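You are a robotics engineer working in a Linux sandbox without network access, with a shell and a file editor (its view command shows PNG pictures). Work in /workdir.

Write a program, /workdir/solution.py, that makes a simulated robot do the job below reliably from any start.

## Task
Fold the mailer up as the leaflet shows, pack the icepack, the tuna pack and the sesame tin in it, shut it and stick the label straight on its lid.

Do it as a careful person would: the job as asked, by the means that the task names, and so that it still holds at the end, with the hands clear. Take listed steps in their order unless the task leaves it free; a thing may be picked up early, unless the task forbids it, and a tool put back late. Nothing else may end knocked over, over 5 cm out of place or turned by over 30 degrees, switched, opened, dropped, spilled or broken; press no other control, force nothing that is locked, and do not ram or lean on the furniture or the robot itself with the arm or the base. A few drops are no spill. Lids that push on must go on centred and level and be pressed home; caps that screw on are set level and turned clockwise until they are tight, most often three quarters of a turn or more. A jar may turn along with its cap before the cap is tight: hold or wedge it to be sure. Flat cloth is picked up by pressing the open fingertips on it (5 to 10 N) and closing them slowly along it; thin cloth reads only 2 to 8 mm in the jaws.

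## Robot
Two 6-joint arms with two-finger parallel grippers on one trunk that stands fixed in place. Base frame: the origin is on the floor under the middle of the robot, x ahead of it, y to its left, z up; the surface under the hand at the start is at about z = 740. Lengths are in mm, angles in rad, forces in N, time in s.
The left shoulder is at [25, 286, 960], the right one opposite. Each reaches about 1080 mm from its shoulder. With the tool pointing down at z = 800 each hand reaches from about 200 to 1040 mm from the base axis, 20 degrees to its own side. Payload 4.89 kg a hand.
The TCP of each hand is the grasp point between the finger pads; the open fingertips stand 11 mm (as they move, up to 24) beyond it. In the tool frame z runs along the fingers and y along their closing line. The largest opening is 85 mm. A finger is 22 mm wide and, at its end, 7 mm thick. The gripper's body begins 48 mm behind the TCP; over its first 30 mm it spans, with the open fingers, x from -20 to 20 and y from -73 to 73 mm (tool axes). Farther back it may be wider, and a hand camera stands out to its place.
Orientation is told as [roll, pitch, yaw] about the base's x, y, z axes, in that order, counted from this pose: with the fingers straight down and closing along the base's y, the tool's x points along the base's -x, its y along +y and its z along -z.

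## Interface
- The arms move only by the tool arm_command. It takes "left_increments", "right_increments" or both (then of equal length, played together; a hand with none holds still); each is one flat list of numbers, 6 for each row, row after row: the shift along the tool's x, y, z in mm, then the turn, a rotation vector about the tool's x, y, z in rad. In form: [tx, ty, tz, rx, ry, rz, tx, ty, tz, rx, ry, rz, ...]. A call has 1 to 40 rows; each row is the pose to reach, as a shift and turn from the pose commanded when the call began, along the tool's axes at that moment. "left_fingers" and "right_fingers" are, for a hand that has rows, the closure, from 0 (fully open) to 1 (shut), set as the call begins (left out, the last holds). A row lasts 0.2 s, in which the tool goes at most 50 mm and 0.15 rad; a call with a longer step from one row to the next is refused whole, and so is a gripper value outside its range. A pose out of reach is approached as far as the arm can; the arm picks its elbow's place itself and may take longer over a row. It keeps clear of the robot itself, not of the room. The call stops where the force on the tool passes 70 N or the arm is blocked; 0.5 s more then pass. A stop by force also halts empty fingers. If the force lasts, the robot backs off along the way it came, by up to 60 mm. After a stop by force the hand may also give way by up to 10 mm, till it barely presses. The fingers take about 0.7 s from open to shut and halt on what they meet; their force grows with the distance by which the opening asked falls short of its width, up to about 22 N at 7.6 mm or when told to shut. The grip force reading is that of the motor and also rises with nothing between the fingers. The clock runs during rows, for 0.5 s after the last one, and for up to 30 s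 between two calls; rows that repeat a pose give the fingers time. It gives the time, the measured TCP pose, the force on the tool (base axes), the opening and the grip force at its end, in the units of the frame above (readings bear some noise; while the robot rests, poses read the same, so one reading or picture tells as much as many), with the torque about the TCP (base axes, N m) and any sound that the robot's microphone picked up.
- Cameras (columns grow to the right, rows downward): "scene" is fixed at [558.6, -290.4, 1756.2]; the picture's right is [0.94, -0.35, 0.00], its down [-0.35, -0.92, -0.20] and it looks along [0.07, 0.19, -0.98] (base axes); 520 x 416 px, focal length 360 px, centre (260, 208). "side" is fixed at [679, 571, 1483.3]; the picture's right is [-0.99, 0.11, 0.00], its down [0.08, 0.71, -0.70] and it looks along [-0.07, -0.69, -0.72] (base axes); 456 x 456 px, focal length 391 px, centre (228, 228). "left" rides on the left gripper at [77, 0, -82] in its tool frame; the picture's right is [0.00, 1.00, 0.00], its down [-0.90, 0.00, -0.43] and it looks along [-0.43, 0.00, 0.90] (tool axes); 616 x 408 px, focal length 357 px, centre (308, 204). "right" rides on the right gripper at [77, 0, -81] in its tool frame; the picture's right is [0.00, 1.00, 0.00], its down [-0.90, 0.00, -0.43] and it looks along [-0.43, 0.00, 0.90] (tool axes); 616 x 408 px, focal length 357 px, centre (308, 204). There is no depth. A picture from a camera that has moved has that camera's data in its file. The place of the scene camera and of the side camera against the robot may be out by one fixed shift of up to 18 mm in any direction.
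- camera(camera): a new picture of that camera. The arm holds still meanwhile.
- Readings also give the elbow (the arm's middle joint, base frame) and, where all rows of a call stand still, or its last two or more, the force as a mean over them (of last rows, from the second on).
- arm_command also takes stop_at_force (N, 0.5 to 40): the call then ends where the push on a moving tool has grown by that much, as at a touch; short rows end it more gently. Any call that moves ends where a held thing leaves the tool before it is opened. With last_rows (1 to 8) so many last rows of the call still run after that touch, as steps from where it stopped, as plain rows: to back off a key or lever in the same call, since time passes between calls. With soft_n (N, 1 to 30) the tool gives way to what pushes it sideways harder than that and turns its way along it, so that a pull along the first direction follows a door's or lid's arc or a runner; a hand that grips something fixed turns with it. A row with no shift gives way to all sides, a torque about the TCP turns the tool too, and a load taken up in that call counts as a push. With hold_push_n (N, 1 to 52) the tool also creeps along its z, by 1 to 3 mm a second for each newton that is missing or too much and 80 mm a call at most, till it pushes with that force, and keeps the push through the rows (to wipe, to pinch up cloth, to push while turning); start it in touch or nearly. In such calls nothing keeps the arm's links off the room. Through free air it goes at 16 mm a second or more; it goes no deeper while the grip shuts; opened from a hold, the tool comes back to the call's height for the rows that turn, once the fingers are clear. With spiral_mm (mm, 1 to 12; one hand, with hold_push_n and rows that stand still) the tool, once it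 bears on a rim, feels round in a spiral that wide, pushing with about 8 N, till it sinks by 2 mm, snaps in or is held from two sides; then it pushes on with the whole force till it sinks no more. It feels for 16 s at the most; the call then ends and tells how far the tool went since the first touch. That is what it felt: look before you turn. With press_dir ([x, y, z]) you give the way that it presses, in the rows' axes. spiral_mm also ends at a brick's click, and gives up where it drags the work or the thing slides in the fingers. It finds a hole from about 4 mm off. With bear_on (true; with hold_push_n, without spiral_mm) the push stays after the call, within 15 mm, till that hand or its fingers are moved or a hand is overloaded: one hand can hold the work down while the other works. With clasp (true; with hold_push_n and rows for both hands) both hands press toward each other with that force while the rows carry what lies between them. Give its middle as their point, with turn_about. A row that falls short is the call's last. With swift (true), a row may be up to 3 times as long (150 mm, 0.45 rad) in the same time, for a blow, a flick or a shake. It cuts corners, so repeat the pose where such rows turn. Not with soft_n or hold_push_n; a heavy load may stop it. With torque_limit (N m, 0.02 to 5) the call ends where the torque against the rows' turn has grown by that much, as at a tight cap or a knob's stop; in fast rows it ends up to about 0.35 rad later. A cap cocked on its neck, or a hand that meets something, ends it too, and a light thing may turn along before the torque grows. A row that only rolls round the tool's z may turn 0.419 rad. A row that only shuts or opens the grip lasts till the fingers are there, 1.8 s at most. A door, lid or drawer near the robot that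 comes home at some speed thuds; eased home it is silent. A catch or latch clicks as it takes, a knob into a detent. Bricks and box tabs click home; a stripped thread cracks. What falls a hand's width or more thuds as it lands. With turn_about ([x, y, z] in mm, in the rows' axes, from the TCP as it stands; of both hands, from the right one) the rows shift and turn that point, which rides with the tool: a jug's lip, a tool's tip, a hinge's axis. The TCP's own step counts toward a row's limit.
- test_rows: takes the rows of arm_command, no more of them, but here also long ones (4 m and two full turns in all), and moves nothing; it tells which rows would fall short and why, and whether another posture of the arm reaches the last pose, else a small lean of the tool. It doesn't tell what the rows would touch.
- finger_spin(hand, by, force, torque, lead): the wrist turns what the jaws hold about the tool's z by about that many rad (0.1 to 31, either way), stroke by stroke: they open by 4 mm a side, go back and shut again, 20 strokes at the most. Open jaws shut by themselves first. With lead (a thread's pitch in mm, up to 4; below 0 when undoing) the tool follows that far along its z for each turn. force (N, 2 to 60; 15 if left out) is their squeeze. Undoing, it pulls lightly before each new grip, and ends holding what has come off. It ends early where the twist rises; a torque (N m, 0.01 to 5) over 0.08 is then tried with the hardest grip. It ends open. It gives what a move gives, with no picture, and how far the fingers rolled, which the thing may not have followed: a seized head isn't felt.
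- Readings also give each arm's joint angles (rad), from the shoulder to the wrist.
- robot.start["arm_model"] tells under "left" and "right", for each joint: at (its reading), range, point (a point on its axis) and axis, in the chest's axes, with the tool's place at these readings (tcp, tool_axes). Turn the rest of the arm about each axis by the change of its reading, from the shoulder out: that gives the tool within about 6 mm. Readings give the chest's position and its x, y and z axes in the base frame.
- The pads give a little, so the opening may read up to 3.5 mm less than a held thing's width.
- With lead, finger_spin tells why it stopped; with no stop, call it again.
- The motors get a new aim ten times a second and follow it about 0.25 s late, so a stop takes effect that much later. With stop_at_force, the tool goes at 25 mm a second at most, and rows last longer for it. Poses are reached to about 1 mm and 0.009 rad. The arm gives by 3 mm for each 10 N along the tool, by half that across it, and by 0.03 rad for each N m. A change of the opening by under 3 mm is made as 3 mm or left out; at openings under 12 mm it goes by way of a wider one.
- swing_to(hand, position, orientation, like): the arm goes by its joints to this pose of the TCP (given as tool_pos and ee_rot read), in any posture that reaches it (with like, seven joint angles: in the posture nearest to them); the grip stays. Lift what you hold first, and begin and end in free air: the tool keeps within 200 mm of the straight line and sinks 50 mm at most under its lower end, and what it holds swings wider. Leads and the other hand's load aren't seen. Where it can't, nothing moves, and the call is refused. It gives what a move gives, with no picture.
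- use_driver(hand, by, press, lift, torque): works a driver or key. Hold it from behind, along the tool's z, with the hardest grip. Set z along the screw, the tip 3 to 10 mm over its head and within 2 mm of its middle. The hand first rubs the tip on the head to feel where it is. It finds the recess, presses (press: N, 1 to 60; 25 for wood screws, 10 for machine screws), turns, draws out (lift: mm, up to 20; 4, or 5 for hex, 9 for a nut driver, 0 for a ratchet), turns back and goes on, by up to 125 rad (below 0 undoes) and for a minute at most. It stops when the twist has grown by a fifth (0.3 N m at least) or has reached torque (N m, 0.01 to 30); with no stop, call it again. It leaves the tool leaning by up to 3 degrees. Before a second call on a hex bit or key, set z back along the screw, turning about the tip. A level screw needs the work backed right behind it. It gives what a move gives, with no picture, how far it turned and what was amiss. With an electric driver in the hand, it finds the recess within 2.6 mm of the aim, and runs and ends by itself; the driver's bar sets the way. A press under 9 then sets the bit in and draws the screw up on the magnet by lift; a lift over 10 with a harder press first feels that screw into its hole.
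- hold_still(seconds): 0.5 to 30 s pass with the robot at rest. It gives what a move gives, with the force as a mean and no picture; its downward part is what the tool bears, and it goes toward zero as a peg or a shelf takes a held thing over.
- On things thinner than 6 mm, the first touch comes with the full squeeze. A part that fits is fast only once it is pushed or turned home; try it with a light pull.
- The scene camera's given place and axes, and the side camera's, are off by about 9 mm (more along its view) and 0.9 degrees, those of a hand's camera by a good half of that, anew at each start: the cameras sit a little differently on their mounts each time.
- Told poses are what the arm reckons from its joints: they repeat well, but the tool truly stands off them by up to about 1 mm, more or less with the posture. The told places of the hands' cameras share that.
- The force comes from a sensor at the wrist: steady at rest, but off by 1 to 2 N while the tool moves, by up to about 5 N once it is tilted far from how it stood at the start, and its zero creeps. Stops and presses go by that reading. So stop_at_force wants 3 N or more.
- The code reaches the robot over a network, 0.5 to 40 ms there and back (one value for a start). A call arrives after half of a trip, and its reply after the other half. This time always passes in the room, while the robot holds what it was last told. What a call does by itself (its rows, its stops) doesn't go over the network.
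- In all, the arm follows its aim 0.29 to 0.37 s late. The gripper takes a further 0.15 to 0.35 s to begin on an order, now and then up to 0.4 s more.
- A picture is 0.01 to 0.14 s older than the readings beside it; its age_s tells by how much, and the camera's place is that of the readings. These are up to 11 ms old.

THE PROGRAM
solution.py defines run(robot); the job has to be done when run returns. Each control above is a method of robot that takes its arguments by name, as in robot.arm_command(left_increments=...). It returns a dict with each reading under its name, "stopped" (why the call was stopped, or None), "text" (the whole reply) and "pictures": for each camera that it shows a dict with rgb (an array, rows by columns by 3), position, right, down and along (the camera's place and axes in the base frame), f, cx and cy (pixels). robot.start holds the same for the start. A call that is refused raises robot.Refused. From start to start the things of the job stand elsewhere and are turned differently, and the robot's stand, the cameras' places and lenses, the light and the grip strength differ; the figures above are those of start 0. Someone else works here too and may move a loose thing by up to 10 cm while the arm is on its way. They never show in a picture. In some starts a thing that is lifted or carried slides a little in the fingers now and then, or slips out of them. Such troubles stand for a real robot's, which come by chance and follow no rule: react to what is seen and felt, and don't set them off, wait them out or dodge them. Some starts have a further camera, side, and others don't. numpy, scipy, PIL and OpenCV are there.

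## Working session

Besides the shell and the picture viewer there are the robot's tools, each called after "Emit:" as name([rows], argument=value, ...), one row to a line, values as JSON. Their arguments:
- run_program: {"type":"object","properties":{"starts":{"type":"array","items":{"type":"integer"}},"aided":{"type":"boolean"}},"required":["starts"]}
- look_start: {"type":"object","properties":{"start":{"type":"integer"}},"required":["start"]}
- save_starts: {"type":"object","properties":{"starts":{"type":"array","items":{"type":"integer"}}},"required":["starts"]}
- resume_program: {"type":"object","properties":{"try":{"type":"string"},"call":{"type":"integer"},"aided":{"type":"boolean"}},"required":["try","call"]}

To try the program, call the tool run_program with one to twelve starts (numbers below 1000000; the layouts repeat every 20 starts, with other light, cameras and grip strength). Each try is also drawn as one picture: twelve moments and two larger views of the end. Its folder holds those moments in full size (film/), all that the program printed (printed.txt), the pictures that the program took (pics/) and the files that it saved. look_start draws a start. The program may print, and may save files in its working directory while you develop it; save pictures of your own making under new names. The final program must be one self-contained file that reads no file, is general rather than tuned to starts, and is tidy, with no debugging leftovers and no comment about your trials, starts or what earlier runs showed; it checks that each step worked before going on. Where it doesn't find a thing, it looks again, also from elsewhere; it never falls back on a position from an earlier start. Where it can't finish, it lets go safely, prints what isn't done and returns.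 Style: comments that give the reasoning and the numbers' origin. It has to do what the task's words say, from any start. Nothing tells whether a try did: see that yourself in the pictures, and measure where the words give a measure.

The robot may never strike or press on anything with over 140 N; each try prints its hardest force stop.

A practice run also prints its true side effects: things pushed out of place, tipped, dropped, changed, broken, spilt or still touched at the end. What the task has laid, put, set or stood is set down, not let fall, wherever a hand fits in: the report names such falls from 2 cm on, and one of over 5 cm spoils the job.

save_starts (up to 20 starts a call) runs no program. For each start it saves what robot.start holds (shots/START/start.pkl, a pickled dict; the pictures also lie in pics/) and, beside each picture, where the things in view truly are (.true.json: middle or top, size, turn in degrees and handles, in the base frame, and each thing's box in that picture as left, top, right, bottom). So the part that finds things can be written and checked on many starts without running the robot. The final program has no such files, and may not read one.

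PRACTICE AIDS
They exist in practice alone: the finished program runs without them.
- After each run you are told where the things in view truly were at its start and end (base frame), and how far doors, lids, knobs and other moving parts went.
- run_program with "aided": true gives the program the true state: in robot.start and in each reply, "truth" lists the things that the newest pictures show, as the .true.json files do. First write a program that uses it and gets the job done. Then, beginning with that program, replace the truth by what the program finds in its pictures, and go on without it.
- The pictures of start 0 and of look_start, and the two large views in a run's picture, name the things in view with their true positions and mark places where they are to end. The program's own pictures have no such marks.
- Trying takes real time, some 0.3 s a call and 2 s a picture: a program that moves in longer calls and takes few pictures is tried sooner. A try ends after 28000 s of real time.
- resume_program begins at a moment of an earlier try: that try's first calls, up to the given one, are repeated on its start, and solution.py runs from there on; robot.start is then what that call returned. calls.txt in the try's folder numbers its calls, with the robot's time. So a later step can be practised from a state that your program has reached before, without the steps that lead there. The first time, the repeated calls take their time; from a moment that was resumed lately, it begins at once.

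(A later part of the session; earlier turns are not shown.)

```bash
cd /workdir; cat src/40_arms* src/50_room*
```

```text
# ---------------------------------------------------------------- tool poses

Pose = namedtuple("Pose", "position axes")
FULL_GAP = 85.0
SHUT_TIP = vec(0, 0, 24)
CAMERA_ON_TOOL, CAMERA_TILT = vec(77, 0, -82), 25.5


def pointing(along, camera):
    """Tool axes with the fingers along that direction and the camera's side toward the other."""
    z = unit(along)
    x = unit(camera - z * (z @ camera))
    return np.column_stack([x, np.cross(z, x), z])


def lean(x, y, camera=-EX):
    """Tool axes with the fingers down and the wrist leaning by these angles toward +x and +y."""
    return pointing(-vec(sin(x) / cos(x), sin(y) / cos(y), 1), camera)


def between_tips(gap):
    """The tool's point midway between the fingertips, which swing back on 57 mm links as they open."""
    return vec(0, 0, 24.2 - 0.93 * (57.1 - np.sqrt(57.1 ** 2 - (gap / 2 - 5) ** 2)))


def pad_end(axes, gap, side):
    """The tool's point at the end of the pad of the finger on that side."""
    return between_tips(gap) + EY * np.sign(axes[:, 1] @ side) * gap / 2


def foremost(axes, direction, gap=0, side=None):
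    """The tool's point that meets a plane first: on the shut tips, or on the finger on that side."""
    # A fingertip's corners: across its width, out from the pad's face and back from its end.
    corners = np.array([(sign * x, y, -z) for sign in (1, -1) for x, y, z in (
        (9, 0, 0), (11, 0, 2), (9, 6.5, 0), (11, 6.5, 2), (7.5, 13, 6.5))])
    if side is None:
        corners = corners[corners[:, 1] > 0]
        corners = np.vstack([corners, corners * (1, -1, 1)]) + SHUT_TIP
    else:
        corners = corners * (1, np.sign(axes[:, 1] @ side), 1) + pad_end(axes, gap, side)
    ahead = axes.T @ direction
    depths = corners @ ahead
    # Corners within a millimetre or so of each other share the contact.
    middle = np.average(corners, axis=0, weights=np.exp((depths - depths.max()) / 0.7))
    return middle + ahead * (depths.max() - middle @ ahead)


def tip_at(point, axes, on_tool=SHUT_TIP):
    """The pose with these axes that brings that point of the tool to the point."""
    return Pose(np.asarray(point, float) - axes @ on_tool, axes)


def touching(point, axes, direction=-UP):
    """The pose in which the shut fingertips, going in that direction, just touch at the point."""
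    return tip_at(point, axes, foremost(axes, direction))


def camera_at(position, target, fingers=EX):
    """The pose in which the camera looks from there at the target, the fingers to that side of it."""
    axes = pointing(np.subtract(target, position), -fingers) @ turn(EY, CAMERA_TILT)
    return tip_at(position, axes, CAMERA_ON_TOOL)


def shifted(pose, by):
    return Pose(pose.position + by, pose.axes)


def swung(pose, centre, axis, angle):
    swing = turn(axis, angle)
    return Pose(centre + swing @ (pose.position - centre), swing @ pose.axes)


class Frame(namedtuple("Frame", "place mirror")):
    """A thing's frame, with y reversed if mirror is -1. The gripper is its own mirror image."""

    @property
    def axes(self):
        return self.place.axes * (1, self.mirror, 1)

    def to_base(self, pose):
        return Pose(self.place.origin + self.axes @ pose.position, self.axes @ pose.axes * (1, self.mirror, 1))

    def from_base(self, pose):
        return Pose((pose.position - self.place.origin) @ self.axes, self.axes.T @ pose.axes * (1, self.mirror, 1))


# ---------------------------------------------------------------- moving the arms

class Arms:
    """Both hands, moved through poses given in the frame that the work is done in."""

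    def __init__(self, robot):
        self.robot, self.readings = robot, robot.start
        self.frame = Frame(Place(0, 0, 0), 1)
        self.hands = {side: Hand(self, side) for side in ("left", "right")}
        self.clicked = False

    def move(self, paths, gaps=None, step=40, dwell=0, **options):
        """Take hands through their poses together, step mm a row; True if a touch ended it."""
        hands, count = list(paths), max(map(len, paths.values()))
        stations = [[self.frame.to_base(path[min(i, len(path) - 1)]) for path in paths.values()] for i in range(count)]
        for hand, end in zip(hands, stations[-1]):
            # A guessed command may be askew by 0.009 rad, which adds up to several mm on a long way.
            if hand.guessed and not hand.loaded and np.linalg.norm(end.position - hand.commanded.position) > 120:
                hand.relax()
        rows = self.fill_in(hands, stations + stations[-1:] * dwell, step)
        for hand, gap in (gaps or {}).items():
            if gap is not None:
                options[f"{hand.side}_fingers"] = float(np.clip(1 - gap / FULL_GAP, 0, 1))
        while rows:
            stopped = self.send(hands, rows[:40], options)
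            if stopped and "held thing left" in stopped:
                # Said also when a pinched flap springs out of opening fingers. Steps that carry
                # something check their grip themselves.
                rows = self.fill_in(hands, rows[int(re.search(r"row (\d+)", stopped).group(1)) - 1:], step)
            elif stopped and "stop_at_force" not in options:
                raise Setback(stopped)
            elif stopped:
                return True
            else:
                rows = rows[40:]
        for hand in hands:
            hand.settle("hold_push_n" in options)
        return False

    @staticmethod
    def fill_in(hands, stations, step):
        """Rows through the stations, at most step mm and 0.13 rad apart (the robot allows 0.15)."""
        rows = []
        for starts, ends in zip([[hand.commanded for hand in hands]] + stations, stations):
            legs = [(a, b.position - a.position, Rotation.from_matrix(a.axes.T @ b.axes).as_rotvec())
                    for a, b in zip(starts, ends)]
            size = max(max(np.linalg.norm(shift) / step, np.linalg.norm(spin) / 0.13, 1) for _, shift, spin in legs)
            rows += [[Pose(a.position + shift * part, a.axes @ Rotation.from_rotvec(spin * part).as_matrix())
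                      for a, shift, spin in legs] for part in steps(0, size, 1)[1:] / size]
        return rows

    def send(self, hands, rows, options):
        increments = {}
        for hand, poses in zip(hands, zip(*rows)):
            origin, axes = hand.commanded
            increments[f"{hand.side}_increments"] = [float(value) for pose in poses for value in (
                *(pose.position - origin) @ axes, *Rotation.from_matrix(axes.T @ pose.axes).as_rotvec())]
        self.readings = self.robot.arm_command(**increments, **options)
        self.clicked |= "click" in str(self.readings.get("heard"))
        for hand, pose in zip(hands, rows[-1]):
            hand.commanded = pose
        if self.readings["stopped"]:
            for hand in self.hands.values():
                hand.guess_command()
        return self.readings["stopped"]


class Hand:
    """One hand. Rows count from the commanded pose, which the robot doesn't tell; it is tracked here."""

    def __init__(self, arms, side):
        self.arms, self.side = arms, side
        self.commanded, self.guessed, self.loaded = self.measured, True, False
        self.mount, self.gains = np.zeros(6), None

    def reading(self, name):
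        return self.arms.readings[f"{self.side}_{name}"]

    @property
    def measured(self):
        axes = Rotation.from_euler("xyz", self.reading("ee_rot")).as_matrix() * (-1, 1, -1)
        return Pose(np.array(self.reading("tool_pos"), float), axes)

    @property
    def pose(self):
        return self.arms.frame.from_base(self.measured)

    @property
    def aim(self):
        return self.arms.frame.from_base(self.commanded)

    @property
    def gap(self):
        return self.reading("finger_gap")

    @property
    def force(self):
        force = self.arms.readings.get(f"{self.side}_mean force", self.reading("contact_force"))
        return np.array(force, float) @ self.arms.frame.axes

    def point(self, on_tool=SHUT_TIP):
        return self.pose.position + self.pose.axes @ on_tool

    def settle(self, pushing):
        """Bring the tracked command up to date, and make sure that the pose was reached."""
        load = np.linalg.norm(self.force)
        if pushing or self.loaded:
            # A held push moves the command unseen. It equals the reading again once the hand is free.
            self.guess_command()
            self.loaded = pushing or load > 6
        elif np.linalg.norm(self.measured.position - self.commanded.position) > 8 + 0.45 * load:
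            raise Setback(f"the {self.side} hand fell short of its pose")

    def guess_command(self):
        self.commanded, self.guessed = self.measured, True

    def relax(self):
        """Make the measured pose the commanded one, whatever that had become; this ends any push."""
        self.guess_command()
        with suppress(self.arms.robot.Refused):
            self.arms.readings = self.arms.robot.swing_to(
                hand=self.side, position=self.reading("tool_pos"), orientation=self.reading("ee_rot"),
                like=self.reading("joint angles"))
            self.guessed = self.loaded = False

    def move(self, *path, gap=None, **options):
        return self.arms.move({self: list(path)}, {self: gap}, **options)

    def shift(self, by, **options):
        return self.move(shifted(self.aim, np.asarray(by, float)), **options)

    def grip(self, gap, dwell=4):
        self.move(self.aim, gap=gap, dwell=dwell)

    def push(self, force, direction, *path, **options):
        """Push that way with that force, along the path or on the spot."""
        press = self.commanded.axes.T @ self.arms.frame.axes @ unit(direction)
        self.move(*(path or [self.aim]), hold_push_n=force, press_dir=press.tolist(), **options)

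    def view(self):
        picture = self.arms.robot.camera(camera=self.side)["pictures"][self.side]
        if self.gains is None:
            self.gains = View(self.side, picture, self.mount).white_balance()
        return View(self.side, picture, self.mount, self.gains)


# ---------------------------------------------------------------- choosing where to work

def zone(*boxes):
    """Points that fill boxes given as (x from, x to, y from, y to)."""
    return np.array([(x, y, 0) for x0, x1, y0, y1 in boxes for x in steps(x0, x1, 25) for y in steps(y0, y1, 25)])


# What the card and the hands sweep in the mailer's frame, with the worker on the -y side: first
# below the top of the tray's goods, then below the top of the feeder. Last, how far to either side
# of the robot the arms can do that work.
Sweep = namedtuple("Sweep", "low high aside", defaults=[170])
BLANK = zone((-122, 195, -136, 136), (-53, 53, -238, 238), (195, 286, -90, 90))
BOX, OPEN_LID, HOLDING_DOWN = (-53, 53, -90, 90), (-53, 190, -140, 140), (-110, 50, 150, 290)
WALL_SWEEP = Sweep(np.vstack([BLANK, zone((130, 260, -140, -50), (-30, 10, 150, 260))]),
                   zone((130, 320, -250, -50), HOLDING_DOWN))
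EARS_SWEEP = Sweep(zone((-130, 130, -270, -85), (-53, 53, -238, 260)), zone((-220, 180, -320, 0), HOLDING_DOWN))
SIDE_WALL_SWEEP = Sweep(zone((-35, 20, -370, -238), (-53, 53, -238, 90)), zone((-110, 50, -400, -90)), 220)
PACKING_SWEEP = Sweep(zone(BOX, (-53, 150, -190, -90)), zone(OPEN_LID))
WING_SWEEP = Sweep(zone(BOX), zone(OPEN_LID, (25, 85, -335, -90)))


def footprint(mailer):
    points = mailer.points()
    return Sweep(points[points[:, 2] < 30], points, np.inf)


def mirrored(sweep, mirror):
    return sweep._replace(low=sweep.low * (1, mirror, 1), high=sweep.high * (1, mirror, 1))


class Room:
    """A map of the table's free top: whatever looked like wood in any picture, and the blank."""

    CELL = 5
    XS, YS = np.arange(200, 1300, CELL), np.arange(-900, 900, CELL)

    def __init__(self, views, mailer, goods, label):
        free, edges = np.zeros((len(self.XS), len(self.YS)), np.uint8), []
        for view in views:
            # The floor is a third as bright as the table, and everything else is greyer or bluer.
            lit = view.warm & (view.smooth[..., 1] > 0.6 * np.percentile(view.smooth[..., 1][view.warm], 85))
            tint = np.log(view.smooth[..., 1:] / view.smooth[..., :1])
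            wood = (abs(tint - np.median(tint[lit], axis=0)) < (0.14, 0.3)).all(axis=2)
            free |= view.from_above(wood, self.XS, self.YS, 0) > 0.5
            table = view.from_above(lit, self.XS, view.pose()[0][1] + np.arange(-300, 300, 10), 0)
            edges.append(self.XS[np.argmax(table.mean(axis=1) > 0.35)])
        self.edge = np.median(edges[:4])
        # The blank may be 10 mm off while the cameras' mounts are unknown.
        for panel in PANELS.values():
            self.mark(free, mailer.place.to_base([(x, y, 0) for x, y in panel.outline]), 10, 1)
        free[self.XS < self.edge + 15] = 1
        free = cv2.morphologyEx(free, cv2.MORPH_CLOSE, square(4))
        self.mark(free, label.to_base(zone((-23, 23, -45, 45))), 10, 0)
        # The shiny tray mirrors the wood in places. It reaches 70 and 48 mm from a long good's middle.
        free_above = free.copy()
        tray = [place.to_base(zone((-70, 70, -48, 48))) for good, place in goods.items() if place and not good.round]
        if tray:
            self.mark(free, np.vstack(tray), 0, 0)
            self.mark(free_above, np.vstack(tray), 30, 1)
        self.margins = [self.CELL * (cv2.distanceTransform(area, cv2.DIST_L2, 5)
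                                     - cv2.distanceTransform(1 - area, cv2.DIST_L2, 5)) for area in (free, free_above)]

    def cells(self, points):
        return (points[..., 1::-1] - (self.YS[0], self.XS[0])) / self.CELL

    def mark(self, area, points, margin, value):
        hull = cv2.convexHull(np.int32(self.cells(points).round()))
        cv2.fillConvexPoly(area, hull, value)
        cv2.polylines(area, [hull], True, value, max(2 * margin // self.CELL, 1))

    def clearance(self, sweep, places):
        """How far the sweep keeps from everything else, with the mailer at each of these places."""
        x, y, yaw = np.array(places).T[..., None]
        least = np.inf
        for (along, across, _), margin in zip((sweep.low.T, sweep.high.T), self.margins):
            placed = np.stack([x + along * cos(yaw) - across * sin(yaw), y + along * sin(yaw) + across * cos(yaw)], -1)
            least = np.minimum(least, sample(margin, self.cells(placed)).min(axis=1))
        return least

    def best_place(self, sweeps, now):
        """The place for this work, and its merit in mm of clearance."""
        nearest, aside = max(self.edge + 70, 505), min(sweep.aside for sweep in sweeps)
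        places = [now] + [Place(x, y, yaw) for x in nearest + np.arange(0, 61, 10)
                          for y in np.arange(-aside, aside + 1, 10) for yaw in (-5, 0, 5)]
        x, y, yaw = np.array(places).T
        clearance = np.min([self.clearance(sweep, places) for sweep in sweeps], axis=0)
        # The floor has to lie on the table, and the wrists have to clear the robot's trunk yet be
        # within reach. A finger that feels for the front wall's edge must not meet the table's instead.
        workable = ((x > nearest - 12) & (abs(y) < aside + 10) & (abs(yaw) < 8)
                    & (np.hypot(x + 100, abs(y) + 160) < 790) & (abs(x - self.edge - 126) > 9))
        # Beyond that, near and square to the robot suits both arms best.
        merit = clearance.clip(max=22) - 0.1 * abs(x - nearest) - 0.05 * abs(y) - 0.5 * abs(yaw) - 1000 * ~workable
        # Staying where it is saves a move.
        merit[0] += 8
        return places[merit.argmax()], merit.max()

    def way(self, start, end, sweep):
        """Places from start to end, bowed sideways or turning early or late if that clears more."""
        parts = steps(0, 1, 10 / max(start.distance(end), 10))[1:]
        change = vec(end.x - start.x, end.y - start.y, wrap(end.yaw - start.yaw))
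        ways = [[Place(*(start + change * (t, t, t ** late) + EY * bow * sin(180 * t))) for t in parts]
                for bow in (0, 25, -25) for late in (1, 2, 0.6)]
        return max(ways, key=lambda places: self.clearance(sweep, places).clip(max=10).sum())
```

```bash
cd /workdir; cat src/60_job*
```

```text
# ---------------------------------------------------------------- the job

class Crease(namedtuple("Crease", "hinge flat")):
    """A point on a level crease, and the direction in which its panel lies when flat."""

    def along(self, angle):
        return self.flat * cos(angle) + UP * sin(angle)

    def inward(self, angle):
        return UP * cos(angle) - self.flat * sin(angle)

    def point(self, angle, radius, outside=0.0, y=0.0):
        """On the panel at that angle, or that far outside of its middle plane."""
        return self.hinge + self.along(angle) * radius - self.inward(angle) * outside + EY * y

    def angle(self, point):
        return np.degrees(np.arctan2((point - self.hinge) @ UP, (point - self.hinge) @ self.flat))


BACK = Crease(vec(51.5, 0, 1.5), EX)
FRONT = Crease(vec(-51.5, 0, 1.5), -EX)
SIDE_TOP = Crease(vec(-8, -83, 72), -EY)
LID_HINGE = vec(51.5, 0, 71)
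LID_TOP = 72.5
CARRYING_HEIGHT = 50
LABEL_Y = -20
LABEL_DIP, LABEL_BITE = 40, 7
LABEL_GRIP = pointing((cos(LABEL_DIP), 0, -sin(LABEL_DIP)), EY)
OTHER = {"left": "right", "right": "left"}


def with_lid(angle, pose):
    """A pose given about the hinge of the upright lid, turned with the lid to that angle."""
    return shifted(swung(pose, np.zeros(3), -EY, angle), LID_HINGE)


def require(condition, complaint):
    if not condition:
        raise Setback(complaint)


class Job:
    """The steps, each of which begins and ends with both hands up where their cameras see the mailer.

    A crease yields from about 16 degrees on and then springs back by a third of the rest, so
    every panel is bent well past the angle at which it is to stay.
    """

    def __init__(self, robot):
        self.arms = Arms(robot)
        self.mailer = self.room = self.label = None
        self.goods, self.carrying, self.latched = {}, False, set()
        self.worker, self.holder = self.arms.hands["right"], self.arms.hands["left"]

    # ------------------------------------------------------------ looking

    def take_sides(self, side):
        """Make that side's hand the worker, and work in the mailer's frame."""
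        self.worker, self.holder = self.arms.hands[side], self.arms.hands[OTHER[side]]
        self.arms.frame = Frame(self.mailer.place, 1 if side == "right" else -1)

    def lookout(self, hand):
        """Beside the mailer and above the upright lid, with all of it in the picture."""
        return camera_at((-130, -210 if hand is self.worker else 210, 370), (40, 0, 50))

    def stand_by(self, *hands):
        hands = hands or (self.worker, self.holder)
        self.take_sides(self.worker.side)
        self.arms.move({hand: [self.lookout(hand)] for hand in hands}, {hand: 0 for hand in hands}, dwell=1)

    def look_over_table(self, x):
        """Four pictures from high up that cover the table within the arms' reach."""
        self.arms.frame = Frame(Place(0, 0, 0), 1)
        hands, views = self.arms.hands.values(), []
        for ys in ((420, -100), (180, -340)):
            self.arms.move({hand: [camera_at((x, y, 540), (x + 120, y, 0))] for hand, y in zip(hands, ys)},
                           {hand: 0 for hand in hands}, dwell=1)
            views += [hand.view() for hand in hands]
        return views

    def map_table(self, views):
        """Find the blank, the goods, the label and the free room between them."""
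        rough = search_mailer(views, Mailer(Place(630, 0, 0), {}), 300, 180)
        self.mailer, support = fit_mailer(views, search_mailer(views, rough, 24, 12))
        require(support > 80, "the blank was not found")
        self.goods = {good: find_good(views, good, TRAY_FLOOR + GOOD_HEIGHT) for good in GOODS}
        self.label = search_label(views, Place(700, 0, 0), 620)
        self.room = Room(views, self.mailer, self.goods, self.label)

    def survey(self):
        """Map the table, from farther out too if something is missing; returns the pictures."""
        views = self.look_over_table(480)
        with suppress(Setback):
            self.map_table(views)
            if all(self.goods.values()):
                return views
        views += self.look_over_table(580)
        self.map_table(views)
        return views

    def loose_creases(self, mailer, expected=()):
        """How far each bent crease may be from its angle; at rest, they shift as their neighbours are folded."""
        return {name: 8 if name in expected else 5 for name, angle in mailer.folds.items()
                if name not in self.latched and (angle or name in expected)}

    def locate(self, views, expected):
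        """The mailer that suits the pictures best, and whether it truly suits them."""
        guess, free = self.mailer.folded(expected), [name for name in CREASES if name not in self.latched]
        best = np.inf, guess
        for search in (lambda: guess, lambda: search_folds(views, best[1], expected),
                       lambda: search_mailer(views, guess, 140, 36),
                       lambda: search_folds(views, search_mailer(views, self.mailer, 140, 36), expected),
                       lambda: search_folds(views, best[1], free)):
            start = search()
            loose = self.loose_creases(start, expected)
            mailer, support = fit_mailer(views, start, loose)
            # A panel that is seen edge-on can be drawn to its neighbour's edge, which the silhouette shows up.
            for name in loose:
                mailer = min(mailer, mailer.folded({name: start.folds.get(name, 0)}), key=partial(mismatch, views))
            misfit = mismatch(views, mailer)
            if support > 40 and misfit < best[0]:
                best = misfit, mailer
            if best[0] < 0.008:
                break
        return best[1], best[0] < 0.03

    def look(self, expected=None, hands=None):
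        """Update the mailer from the lookouts; expected holds the creases that were just worked on."""
        hands = hands or (self.worker, self.holder)
        for attempt in range(3):
            self.stand_by(*hands)
            views = [hand.view() for hand in hands] if attempt < 2 else self.look_over_table(480)
            mailer, seen = self.locate(views, expected or {})
            moved = mailer.place.distance(self.mailer.place)
            self.mailer = mailer
            self.take_sides(self.worker.side)
            if seen and moved < 40 and attempt < 2:
                return
        self.stand_by(*hands)
        self.mailer, seen = self.locate([hand.view() for hand in hands], expected or {})
        self.take_sides(self.worker.side)
        require(seen, "the mailer doesn't look as it should")

    def check_unmoved(self, slack=7):
        """Just before a hand lands: is the mailer still where it was seen?"""
        mailer, support = fit_mailer([self.worker.view()], self.mailer, self.loose_creases(self.mailer))
        require(support > 25 and mailer.place.distance(self.mailer.place) < slack, "the mailer has been moved")

    def calibrate(self):
        """Find how each camera sits on its mount, from the flat blank seen in three directions."""
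        views = []
        for side in self.arms.hands:
            self.take_sides(side)
            self.stand_by()
            views.append(self.worker.view())
            aside = shifted(self.lookout(self.holder), vec(0, 130, 0))
            for fingers in (vec(0.3, 1, 0), vec(0.3, -1, 0)):
                self.arms.move({self.worker: [camera_at((0, -30, 330), (30, 0, 0), fingers)], self.holder: [aside]},
                               dwell=1)
                views.append(self.worker.view())
        self.stand_by()
        mounts = {side: hand.mount for side, hand in self.arms.hands.items()}
        self.mailer, support = fit_mailer(views, self.mailer, mounts=mounts)
        if support < 500 or mismatch(views, self.mailer) > 0.01:
            for mount in mounts.values():
                mount[:] = 0
            raise Setback("the pictures of the blank don't agree")

    # ------------------------------------------------------------ holding and moving the mailer

    def place_for(self, sweep):
        """Where both the mailer as it is and the worker's sweep have room."""
        sweeps = [mirrored(sweep, self.arms.frame.mirror), footprint(self.mailer)]
        return self.room.best_place(sweeps, self.mailer.place)[0]

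    def hold_down(self, x, y, force=45):
        """The holder presses on the flat card there, leaning out of the worker's way."""
        poses = [touching((x, y, CARD + height), lean(0, 50)) for height in (45, 15, 7, 1)]
        self.holder.move(poses[0], gap=0)
        if self.worker.aim.position[2] > 250:
            self.check_unmoved()
        self.holder.move(*poses[1:], step=30)
        self.holder.push(force, -UP, dwell=8, bear_on=True)

    def lift_holder(self):
        # The arm is sprung by 0.3 mm for each newton, which has to be given back first.
        self.holder.shift(UP * 30, step=6)

    def pinch_front_wall(self, sweep=None):
        """The holder takes the front wall near its own end, and brings the mailer to where there is room."""
        holder, axes = self.holder, lean(0, 30, EY)
        pinch = tip_at((-51.5, 45, 48), axes, between_tips(3))
        holder.move(shifted(pinch, vec(-3, 25, 60)), gap=58)
        self.check_unmoved()
        holder.move(shifted(pinch, vec(-3, 10, 20)), pinch, step=15, dwell=1)
        holder.grip(0, dwell=5)
        require(1.5 < holder.gap < 5, "the front wall isn't in the fingers")
        if sweep:
            start, end = self.mailer.place, self.place_for(sweep)
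            if end != start:
                way = self.room.way(start, end, footprint(self.mailer))
                self.arms.move({hand: self.riding(hand.aim, way) for hand in (holder, self.worker)}, step=15, dwell=1)
                self.mailer = self.mailer._replace(place=end)
                self.take_sides(self.worker.side)

    def release_front_wall(self):
        self.holder.grip(30, dwell=2)
        self.holder.shift((0, 35, 60))

    def riding(self, pose, places):
        """The path of a pose that is fixed to the mailer while this goes through those places."""
        frame = self.arms.frame
        return [frame.from_base(Frame(place, frame.mirror).to_base(pose)) for place in places]

    def slide(self, end):
        """Each hand presses a fingertip on a side panel; rubber holds on card better than card does on wood."""
        sides = {self.worker: -1, self.holder: 1}

        def over(*heights):
            # Leaning toward the front keeps the wrists off the lid's wings, once those stand up.
            return {hand: [touching((-5 - h / 5, sign * 156, CARD + h), lean(-8, 0)) for h in heights]
                    for hand, sign in sides.items()}

        self.arms.move(over(260), dict.fromkeys(sides, 0), dwell=1)
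        self.check_unmoved(25)
        self.arms.move(over(30, 8, 1))
        # 3 mm of give make 9 N.
        self.arms.move(over(-3), dwell=1)
        way = self.room.way(self.mailer.place, end, footprint(self.mailer))
        self.arms.move({hand: self.riding(hand.aim, way) for hand in sides}, step=12, dwell=1)
        self.mailer = self.mailer._replace(place=end)
        self.take_sides(self.worker.side)
        self.arms.move(over(10, 260))

    def make_room(self, sweep):
        """Slide the blank to where the worker has room for this sweep."""
        for _ in range(3):
            end = self.place_for(sweep)
            if end == self.mailer.place:
                return
            self.slide(end)
            self.look()

    def first_place(self):
        """The side from which to raise the walls, and a place that suits the ears too."""
        ears = [EARS_SWEEP, mirrored(EARS_SWEEP, -1)]
        plans = {side: self.room.best_place([mirrored(WALL_SWEEP, mirror)] + ears, self.mailer.place)
                 for side, mirror in (("right", 1), ("left", -1))}
        side = max(plans, key=lambda name: plans[name][1])
        return side, plans[side][0]

    def prepare(self):
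        """Bring the blank within both hands' reach, and calibrate the cameras on it."""
        for _ in range(6):
            try:
                views = self.survey()
                _, place = self.first_place()
                self.take_sides("left" if self.mailer.place.y > 0 else "right")
                if place.distance(self.mailer.place) > 30:
                    self.slide(place)
                else:
                    self.calibrate()
                    self.map_table(views)
                    return
            except Setback as setback:
                trouble = setback
                self.back_off()
            else:
                trouble = "the blank didn't slide"
        raise Setback(trouble)

    # ------------------------------------------------------------ folding

    def lift_by_edge(self, crease, y, radius, inward, camera, angle, push):
        """Lift a flat panel by the friction of one pad on its cut edge, so far that it stays ajar.

        The tool leans outward, so that the other finger clears the card. The fingertip drags on the
        table as it closes in; any higher, its rounded end would ride up over the edge.
        """
        worker, gap = self.worker, 46
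        start = crease.point(0, radius, CARD / 2, y) - inward * 7
        axes = pointing(inward * sin(5) - UP * cos(5), camera)
        pad = pad_end(axes, gap, -inward)
        for _ in range(4):
            worker.move(*(tip_at(start + UP * z, axes, pad) for z in (110, 40, 6)), gap=gap, step=30, dwell=1)
            worker.move(tip_at(start - UP * 2, axes, pad), step=1.5, stop_at_force=3)
            worker.shift(inward * 7.5 - UP * 0.3, step=2)
            for _ in range(2):
                worker.push(push, inward, dwell=5)
            held = True
            angles = np.linspace(0, angle, 4)
            for low, high in zip(angles, angles[1:]):
                origin = worker.point(pad) - crease.along(low) * radius
                path = [tip_at(origin + crease.along(a) * radius, axes, pad) for a in np.linspace(low, high, 5)[1:]]
                towards = turn(np.cross(crease.flat, UP), (low + high) / 2) @ inward
                worker.push(push, towards, *path, step=10)
                # With nothing to push against, the hand creeps on toward the crease.
                held = (worker.pose.position - path[-1].position) @ towards < 5
                if not held:
                    break
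            worker.shift(crease.along(high) * 16, step=8, dwell=1)
            if held:
                return pad
        raise Setback("the edge slipped off the finger")

    def fold_back_wall(self):
        """Back wall, lid and tuck flap rise as one; the crease nearest to the floor takes the bend."""
        worker = self.worker
        self.make_room(WALL_SWEEP)
        self.hold_down(-10, 156)
        if self.mailer.folds.get("back", 0) < 9:
            # The wing's slanting rear edge is the nearest one behind the wall. With more than about
            # 6 N on it the lid's crease would buckle.
            self.lift_by_edge(BACK, -102, 155.5, unit((-0.945, 0.326, 0)), vec(0.326, 0.945, 0), 51, 5.5)
            worker.shift((30, -40, 10), gap=0)
        else:
            worker.move(tip_at((150, -200, 200), lean(0, -20, vec(-1, 1, 0))))

        def axes(a):
            return lean(np.interp(a, (40, 90, 125, 150), (0, 15, 12, 0)), np.interp(a, (50, 110), (-50, -20)), EY)

        def under(a):
            return tip_at(BACK.point(a, 195, 14, np.interp(a, (40, 90), (-58, -50))), axes(a))

        def push(a, radius=195, y=-50):
            return touching(BACK.point(a, radius, CARD / 2, y), axes(a), BACK.inward(max(a, 90)))

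        def on_wall(a):
            # From 137 degrees on, the wall's ears meet the side panels and the arm gives way by 8 mm.
            return shifted(push(a, 58, 20), -UP * np.interp(a, (137, 146), (0, 8)))

        worker.move(*(tip_at(point, axes(0)) for point in ((246, -105, 100), (246, -95, 13), (246, -58, 13))), step=25)
        worker.move(*map(under, range(12, 86, 6)), *map(push, range(90, 121, 6)), step=25, dwell=1)
        slide = [push(120, 150, -30), push(120, 80, 10), on_wall(120)]
        worker.move(*slide, step=20, dwell=1)
        worker.move(*map(on_wall, steps(124, 160, 3)), step=6)
        # The wall sinks on by some 4 degrees a second as its ears slide aside. From 156 it springs back
        # to upright, and only then are its ears low enough for the side walls to close over them.
        for _ in range(10):
            reached = BACK.angle(worker.point(foremost(axes(150), BACK.inward(150))))
            if reached > 153.5:
                break
            worker.move(on_wall(160 if reached < 149 else 157), step=6)
        worker.move(*map(on_wall, range(154, 120, -6)), *reversed(slide), *map(push, range(120, 79, -8)),
                    push(80, y=-130), step=20)
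        worker.move(tip_at((40, -190, 240), lean(0, -20, vec(-1, 1, 0))))
        self.lift_holder()

    def fold_front_wall(self):
        """Raise the wall while the floor is held right behind it, then bend it over from outside."""
        worker = self.worker
        self.make_room(WALL_SWEEP)
        if self.mailer.folds.get("front", 0) < 40:
            self.hold_down(0, 66)
            pad = self.lift_by_edge(FRONT, 30, 70.5, EX, -EY, 39, 12)

            def lift(a, radius=56, y=0):
                axes = lean(np.interp(a, (50, 85), (-30, -5)), 0, -EY)
                return tip_at(FRONT.point(a, radius, CARD / 2, y), axes, pad)

            # The outer finger goes under the wall, which rises between the two.
            below = [tip_at((x, 30, z), lift(0).axes, pad) for x, z in ((-135, 30), (-133, 5), (-112, 5))]
            rise = [lift(a, np.interp(a, (10, 40), (60, 56)), np.interp(a, (30, 80), (30, 0))) for a in steps(10, 108, 7)]
            worker.move(*below, *rise, *map(lift, steps(101, 52, 7)), lift(52, 100), step=12, dwell=1)
            self.lift_holder()
        self.hold_down(10, 156)

        def over(a, ahead=0.0):
            axes = lean(np.interp(a, (60, 100, 150), (-45, -30, -25)), 0, -EY)
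            give = vec(ahead, 0, -np.interp(a, (137, 146), (0, 8)))
            return touching(FRONT.point(a, 57, CARD / 2, 20) + give, axes, FRONT.inward(max(a, 70)))

        worker.move(shifted(over(35), vec(-40, 0, 40)), shifted(over(35), -EX * 25), over(35), gap=0, dwell=1)
        ahead = 0.0
        for low, high in ((35, 136), (136, 141), (141, 146), (146, 150), (150, 154)):
            worker.move(*(over(a, ahead) for a in steps(low, high, 5)[1:]), step=8, dwell=2)
            # The sprung arm would shove the blank along; give way to that push.
            ahead += 0.2 * (worker.force[0] + 2) - 0.8 * (high > 140)
        worker.move(*map(over, range(148, 70, -6)), step=10, dwell=1)
        worker.shift((-30, 0, 60))
        self.lift_holder()

    def fold_ears(self):
        """Push the two ears on the worker's side round until they nearly lie on their walls."""
        worker = self.worker
        self.make_room(EARS_SWEEP)
        self.hold_down(0, 156, 35)
        for sign, wall in ((1, "back"), (-1, "front")):
            def push(a):
                radius, height, slant = (np.interp(a, (60, 100), ends) for ends in ((42, 34), (22, 15), (-60, -55)))
                along, outside = vec(-sign * sin(a), -cos(a), 0), vec(sign * cos(a), -sin(a), 0)
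                axes = lean(sign * np.interp(a, (0, 90, 160), (25, 0, -10)), slant)
                contact = foremost(axes, -outside)
                pose = tip_at(vec(sign * 52.5, -85, 0) + along * radius + outside * CARD / 2, axes, contact)
                return shifted(pose, UP * (height - pose.position[2] - 22 * axes[2, 2]))

            start = min(self.mailer.folds.get(f"{worker.side} {wall} ear", 0), -15) - 25
            behind = push(start)
            worker.move(shifted(behind, vec(-0.4 * behind.position[0], -90, 70)), shifted(behind, vec(0, -45, 10)),
                        behind, gap=0)
            worker.move(*map(push, steps(start + 10, 162, 10)), step=12, dwell=3)
            worker.move(*map(push, steps(152, 70, 10)), step=12, dwell=1)
            worker.shift((0, -50, 30))
        if all(self.mailer.folds.get(f"{self.holder.side} {ear}", 0) > 60 for ear in ("front ear", "back ear")):
            self.right_back_wall()
        self.lift_holder()

    def right_back_wall(self):
        """Folding its ears has opened the back wall by a few degrees; a push on the tuck flap restores it."""
        def push(a):
            return touching(BACK.point(a, 205, CARD / 2, -35), lean(12, -20), -EX)

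        self.worker.move(shifted(push(68), vec(-90, -150, 40)), shifted(push(68), vec(0, -80, 50)),
                         *map(push, range(68, 105, 6)), dwell=1)
        self.worker.move(*map(push, range(98, 79, -6)), step=15)
        self.worker.shift((0, -130, 30))

    def raise_side_wall(self, inner_finger):
        """Lift the flat side panel with one finger, and carry its inner wall over the top."""
        worker, holder, level = self.worker, self.holder, self.holder.aim
        outer = Crease(vec(SIDE_TOP.hinge[0], -88.5, 1.5), -EY)

        def rolled(a):
            # About the floor's far edge, which lifts the side panel enough for a finger to go under.
            return swung(level, vec(0, 88.5, 0), -EX, a)

        def low(y, z):
            return tip_at((outer.hinge[0], y, z), lean(0, -50))

        def under(a, gap=0):
            axes = lean(np.interp(a, (30, 80), (0, -8)), np.interp(a, (25, 70), (-50, -15)))
            return tip_at(outer.point(a, 122, 14 if gap else 8), axes, pad_end(axes, gap, EY))

        worker.move(low(-275, 60), gap=0)
        self.arms.move({holder: [rolled(4), rolled(8)], worker: [low(-260, 30), low(-255, 10)]}, step=12, dwell=1)
        worker.move(low(-212, 10), step=15)
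        angles = range(10, 65, 6)
        self.arms.move({worker: [under(a) for a in angles],
                        holder: [rolled(np.interp(a, (10, 40), (8, 0))) for a in angles]}, step=15, dwell=1)
        # The fingers open while the inner one keeps the panel up; the other comes to stand outside of the wall.
        worker.move(under(64), under(64, FULL_GAP), gap=FULL_GAP, step=30, dwell=2)
        worker.move(*(under(a, FULL_GAP) for a in (72, 81, 90)),
                    *(inner_finger(SIDE_TOP.point(a, 53, np.interp(a, (100, 170), (14, 2))), FULL_GAP, -15)
                      for a in range(100, 191, 10)), step=20, dwell=1)

    def fold_side_wall(self):
        """Raise the outer wall, roll the inner one over the ears, and push its tab into the slot."""
        worker, x = self.worker, SIDE_TOP.hinge[0]

        def inner_finger(point, gap, slant):
            axes = lean(-8, slant)
            return tip_at(point, axes, pad_end(axes, gap, EY))

        def close_in(point, slant):
            # The outer finger stays against the upright outer wall.
            gap = (point[1] + 90.5) / cos(slant)
            worker.move(inner_finger(point, gap, slant), gap=gap, step=4, dwell=1)

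        self.pinch_front_wall(SIDE_WALL_SWEEP)
        if self.mailer.folds.get(f"{worker.side} outer", 0) < 12:
            self.raise_side_wall(inner_finger)
        else:
            # A wall that has sprung open again is curled. The outer finger goes under it and pushes it up.
            worker.move(*(inner_finger((x, y, z), FULL_GAP, -50) for y, z in ((-170, 140), (-150, 80), (-100, 85))),
                        inner_finger((x, -33, 105), FULL_GAP, -45), gap=FULL_GAP, step=20, dwell=1)
            for z, slant in ((85, -35), (65, -22)):
                close_in(vec(x, -33, z), slant)
        for a, radius in ((205, 54), (220, 55), (235, 55), (250, 54), (262, 54)):
            close_in(SIDE_TOP.point(a, radius, CARD / 2) + (0, 1.5, -1), np.interp(a, (190, 250), (-15, 0)))
        self.arms.clicked = False
        for _ in range(2):
            worker.move(inner_finger((x, -80, 18), 10, 0), gap=0, dwell=4)
            require(7 < worker.gap < 17, "the side wall isn't in the fingers")
            # The pads drag the inner wall down as they slip; the tab goes home at 30 to 45 N.
            worker.shift(-UP * 28, step=3.5, dwell=2)
            worker.move(worker.pose, step=5)
            if self.arms.clicked:
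                break
            worker.grip(16, dwell=2)
            worker.move(inner_finger((x, -77, 20), 16, 0), step=4)
        worker.grip(30, dwell=3)
        require(self.arms.clicked, "the side wall's tab didn't click home")
        worker.move(tip_at((x, -84, 95), lean(-8, 0)))
        seat = [touching((0, -84, z), lean(-5, 0)) for z in (84, 76, 73, 70, 67)]
        worker.move(seat[0], gap=0, dwell=3)
        worker.move(*seat[1:], step=3, dwell=2)
        worker.shift(UP * 30, step=10)
        self.release_front_wall()

    def bend_lid_back(self):
        """The upright lid would be in the gripper's way; bent to 75 degrees it stays at about 35."""
        def push(a, away=CARD / 2):
            axes, face = lean(np.interp(a, (-75, 0), (-10, -35)), -15, -EY), turn(-EY, a)
            return touching(LID_HINGE + face @ (-away, -20, 88), axes, face @ EX)

        self.pinch_front_wall(PACKING_SWEEP)
        self.worker.move(shifted(push(0, 25), vec(-20, -60, 0)), push(0, 25), gap=0)
        self.worker.move(*map(push, steps(0, -75, 7.5)), step=15, dwell=1)
        self.worker.move(*map(push, steps(-67.5, -15, 7.5)), step=15, dwell=1)
        self.worker.shift((-30, -60, 20))
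        self.release_front_wall()
```

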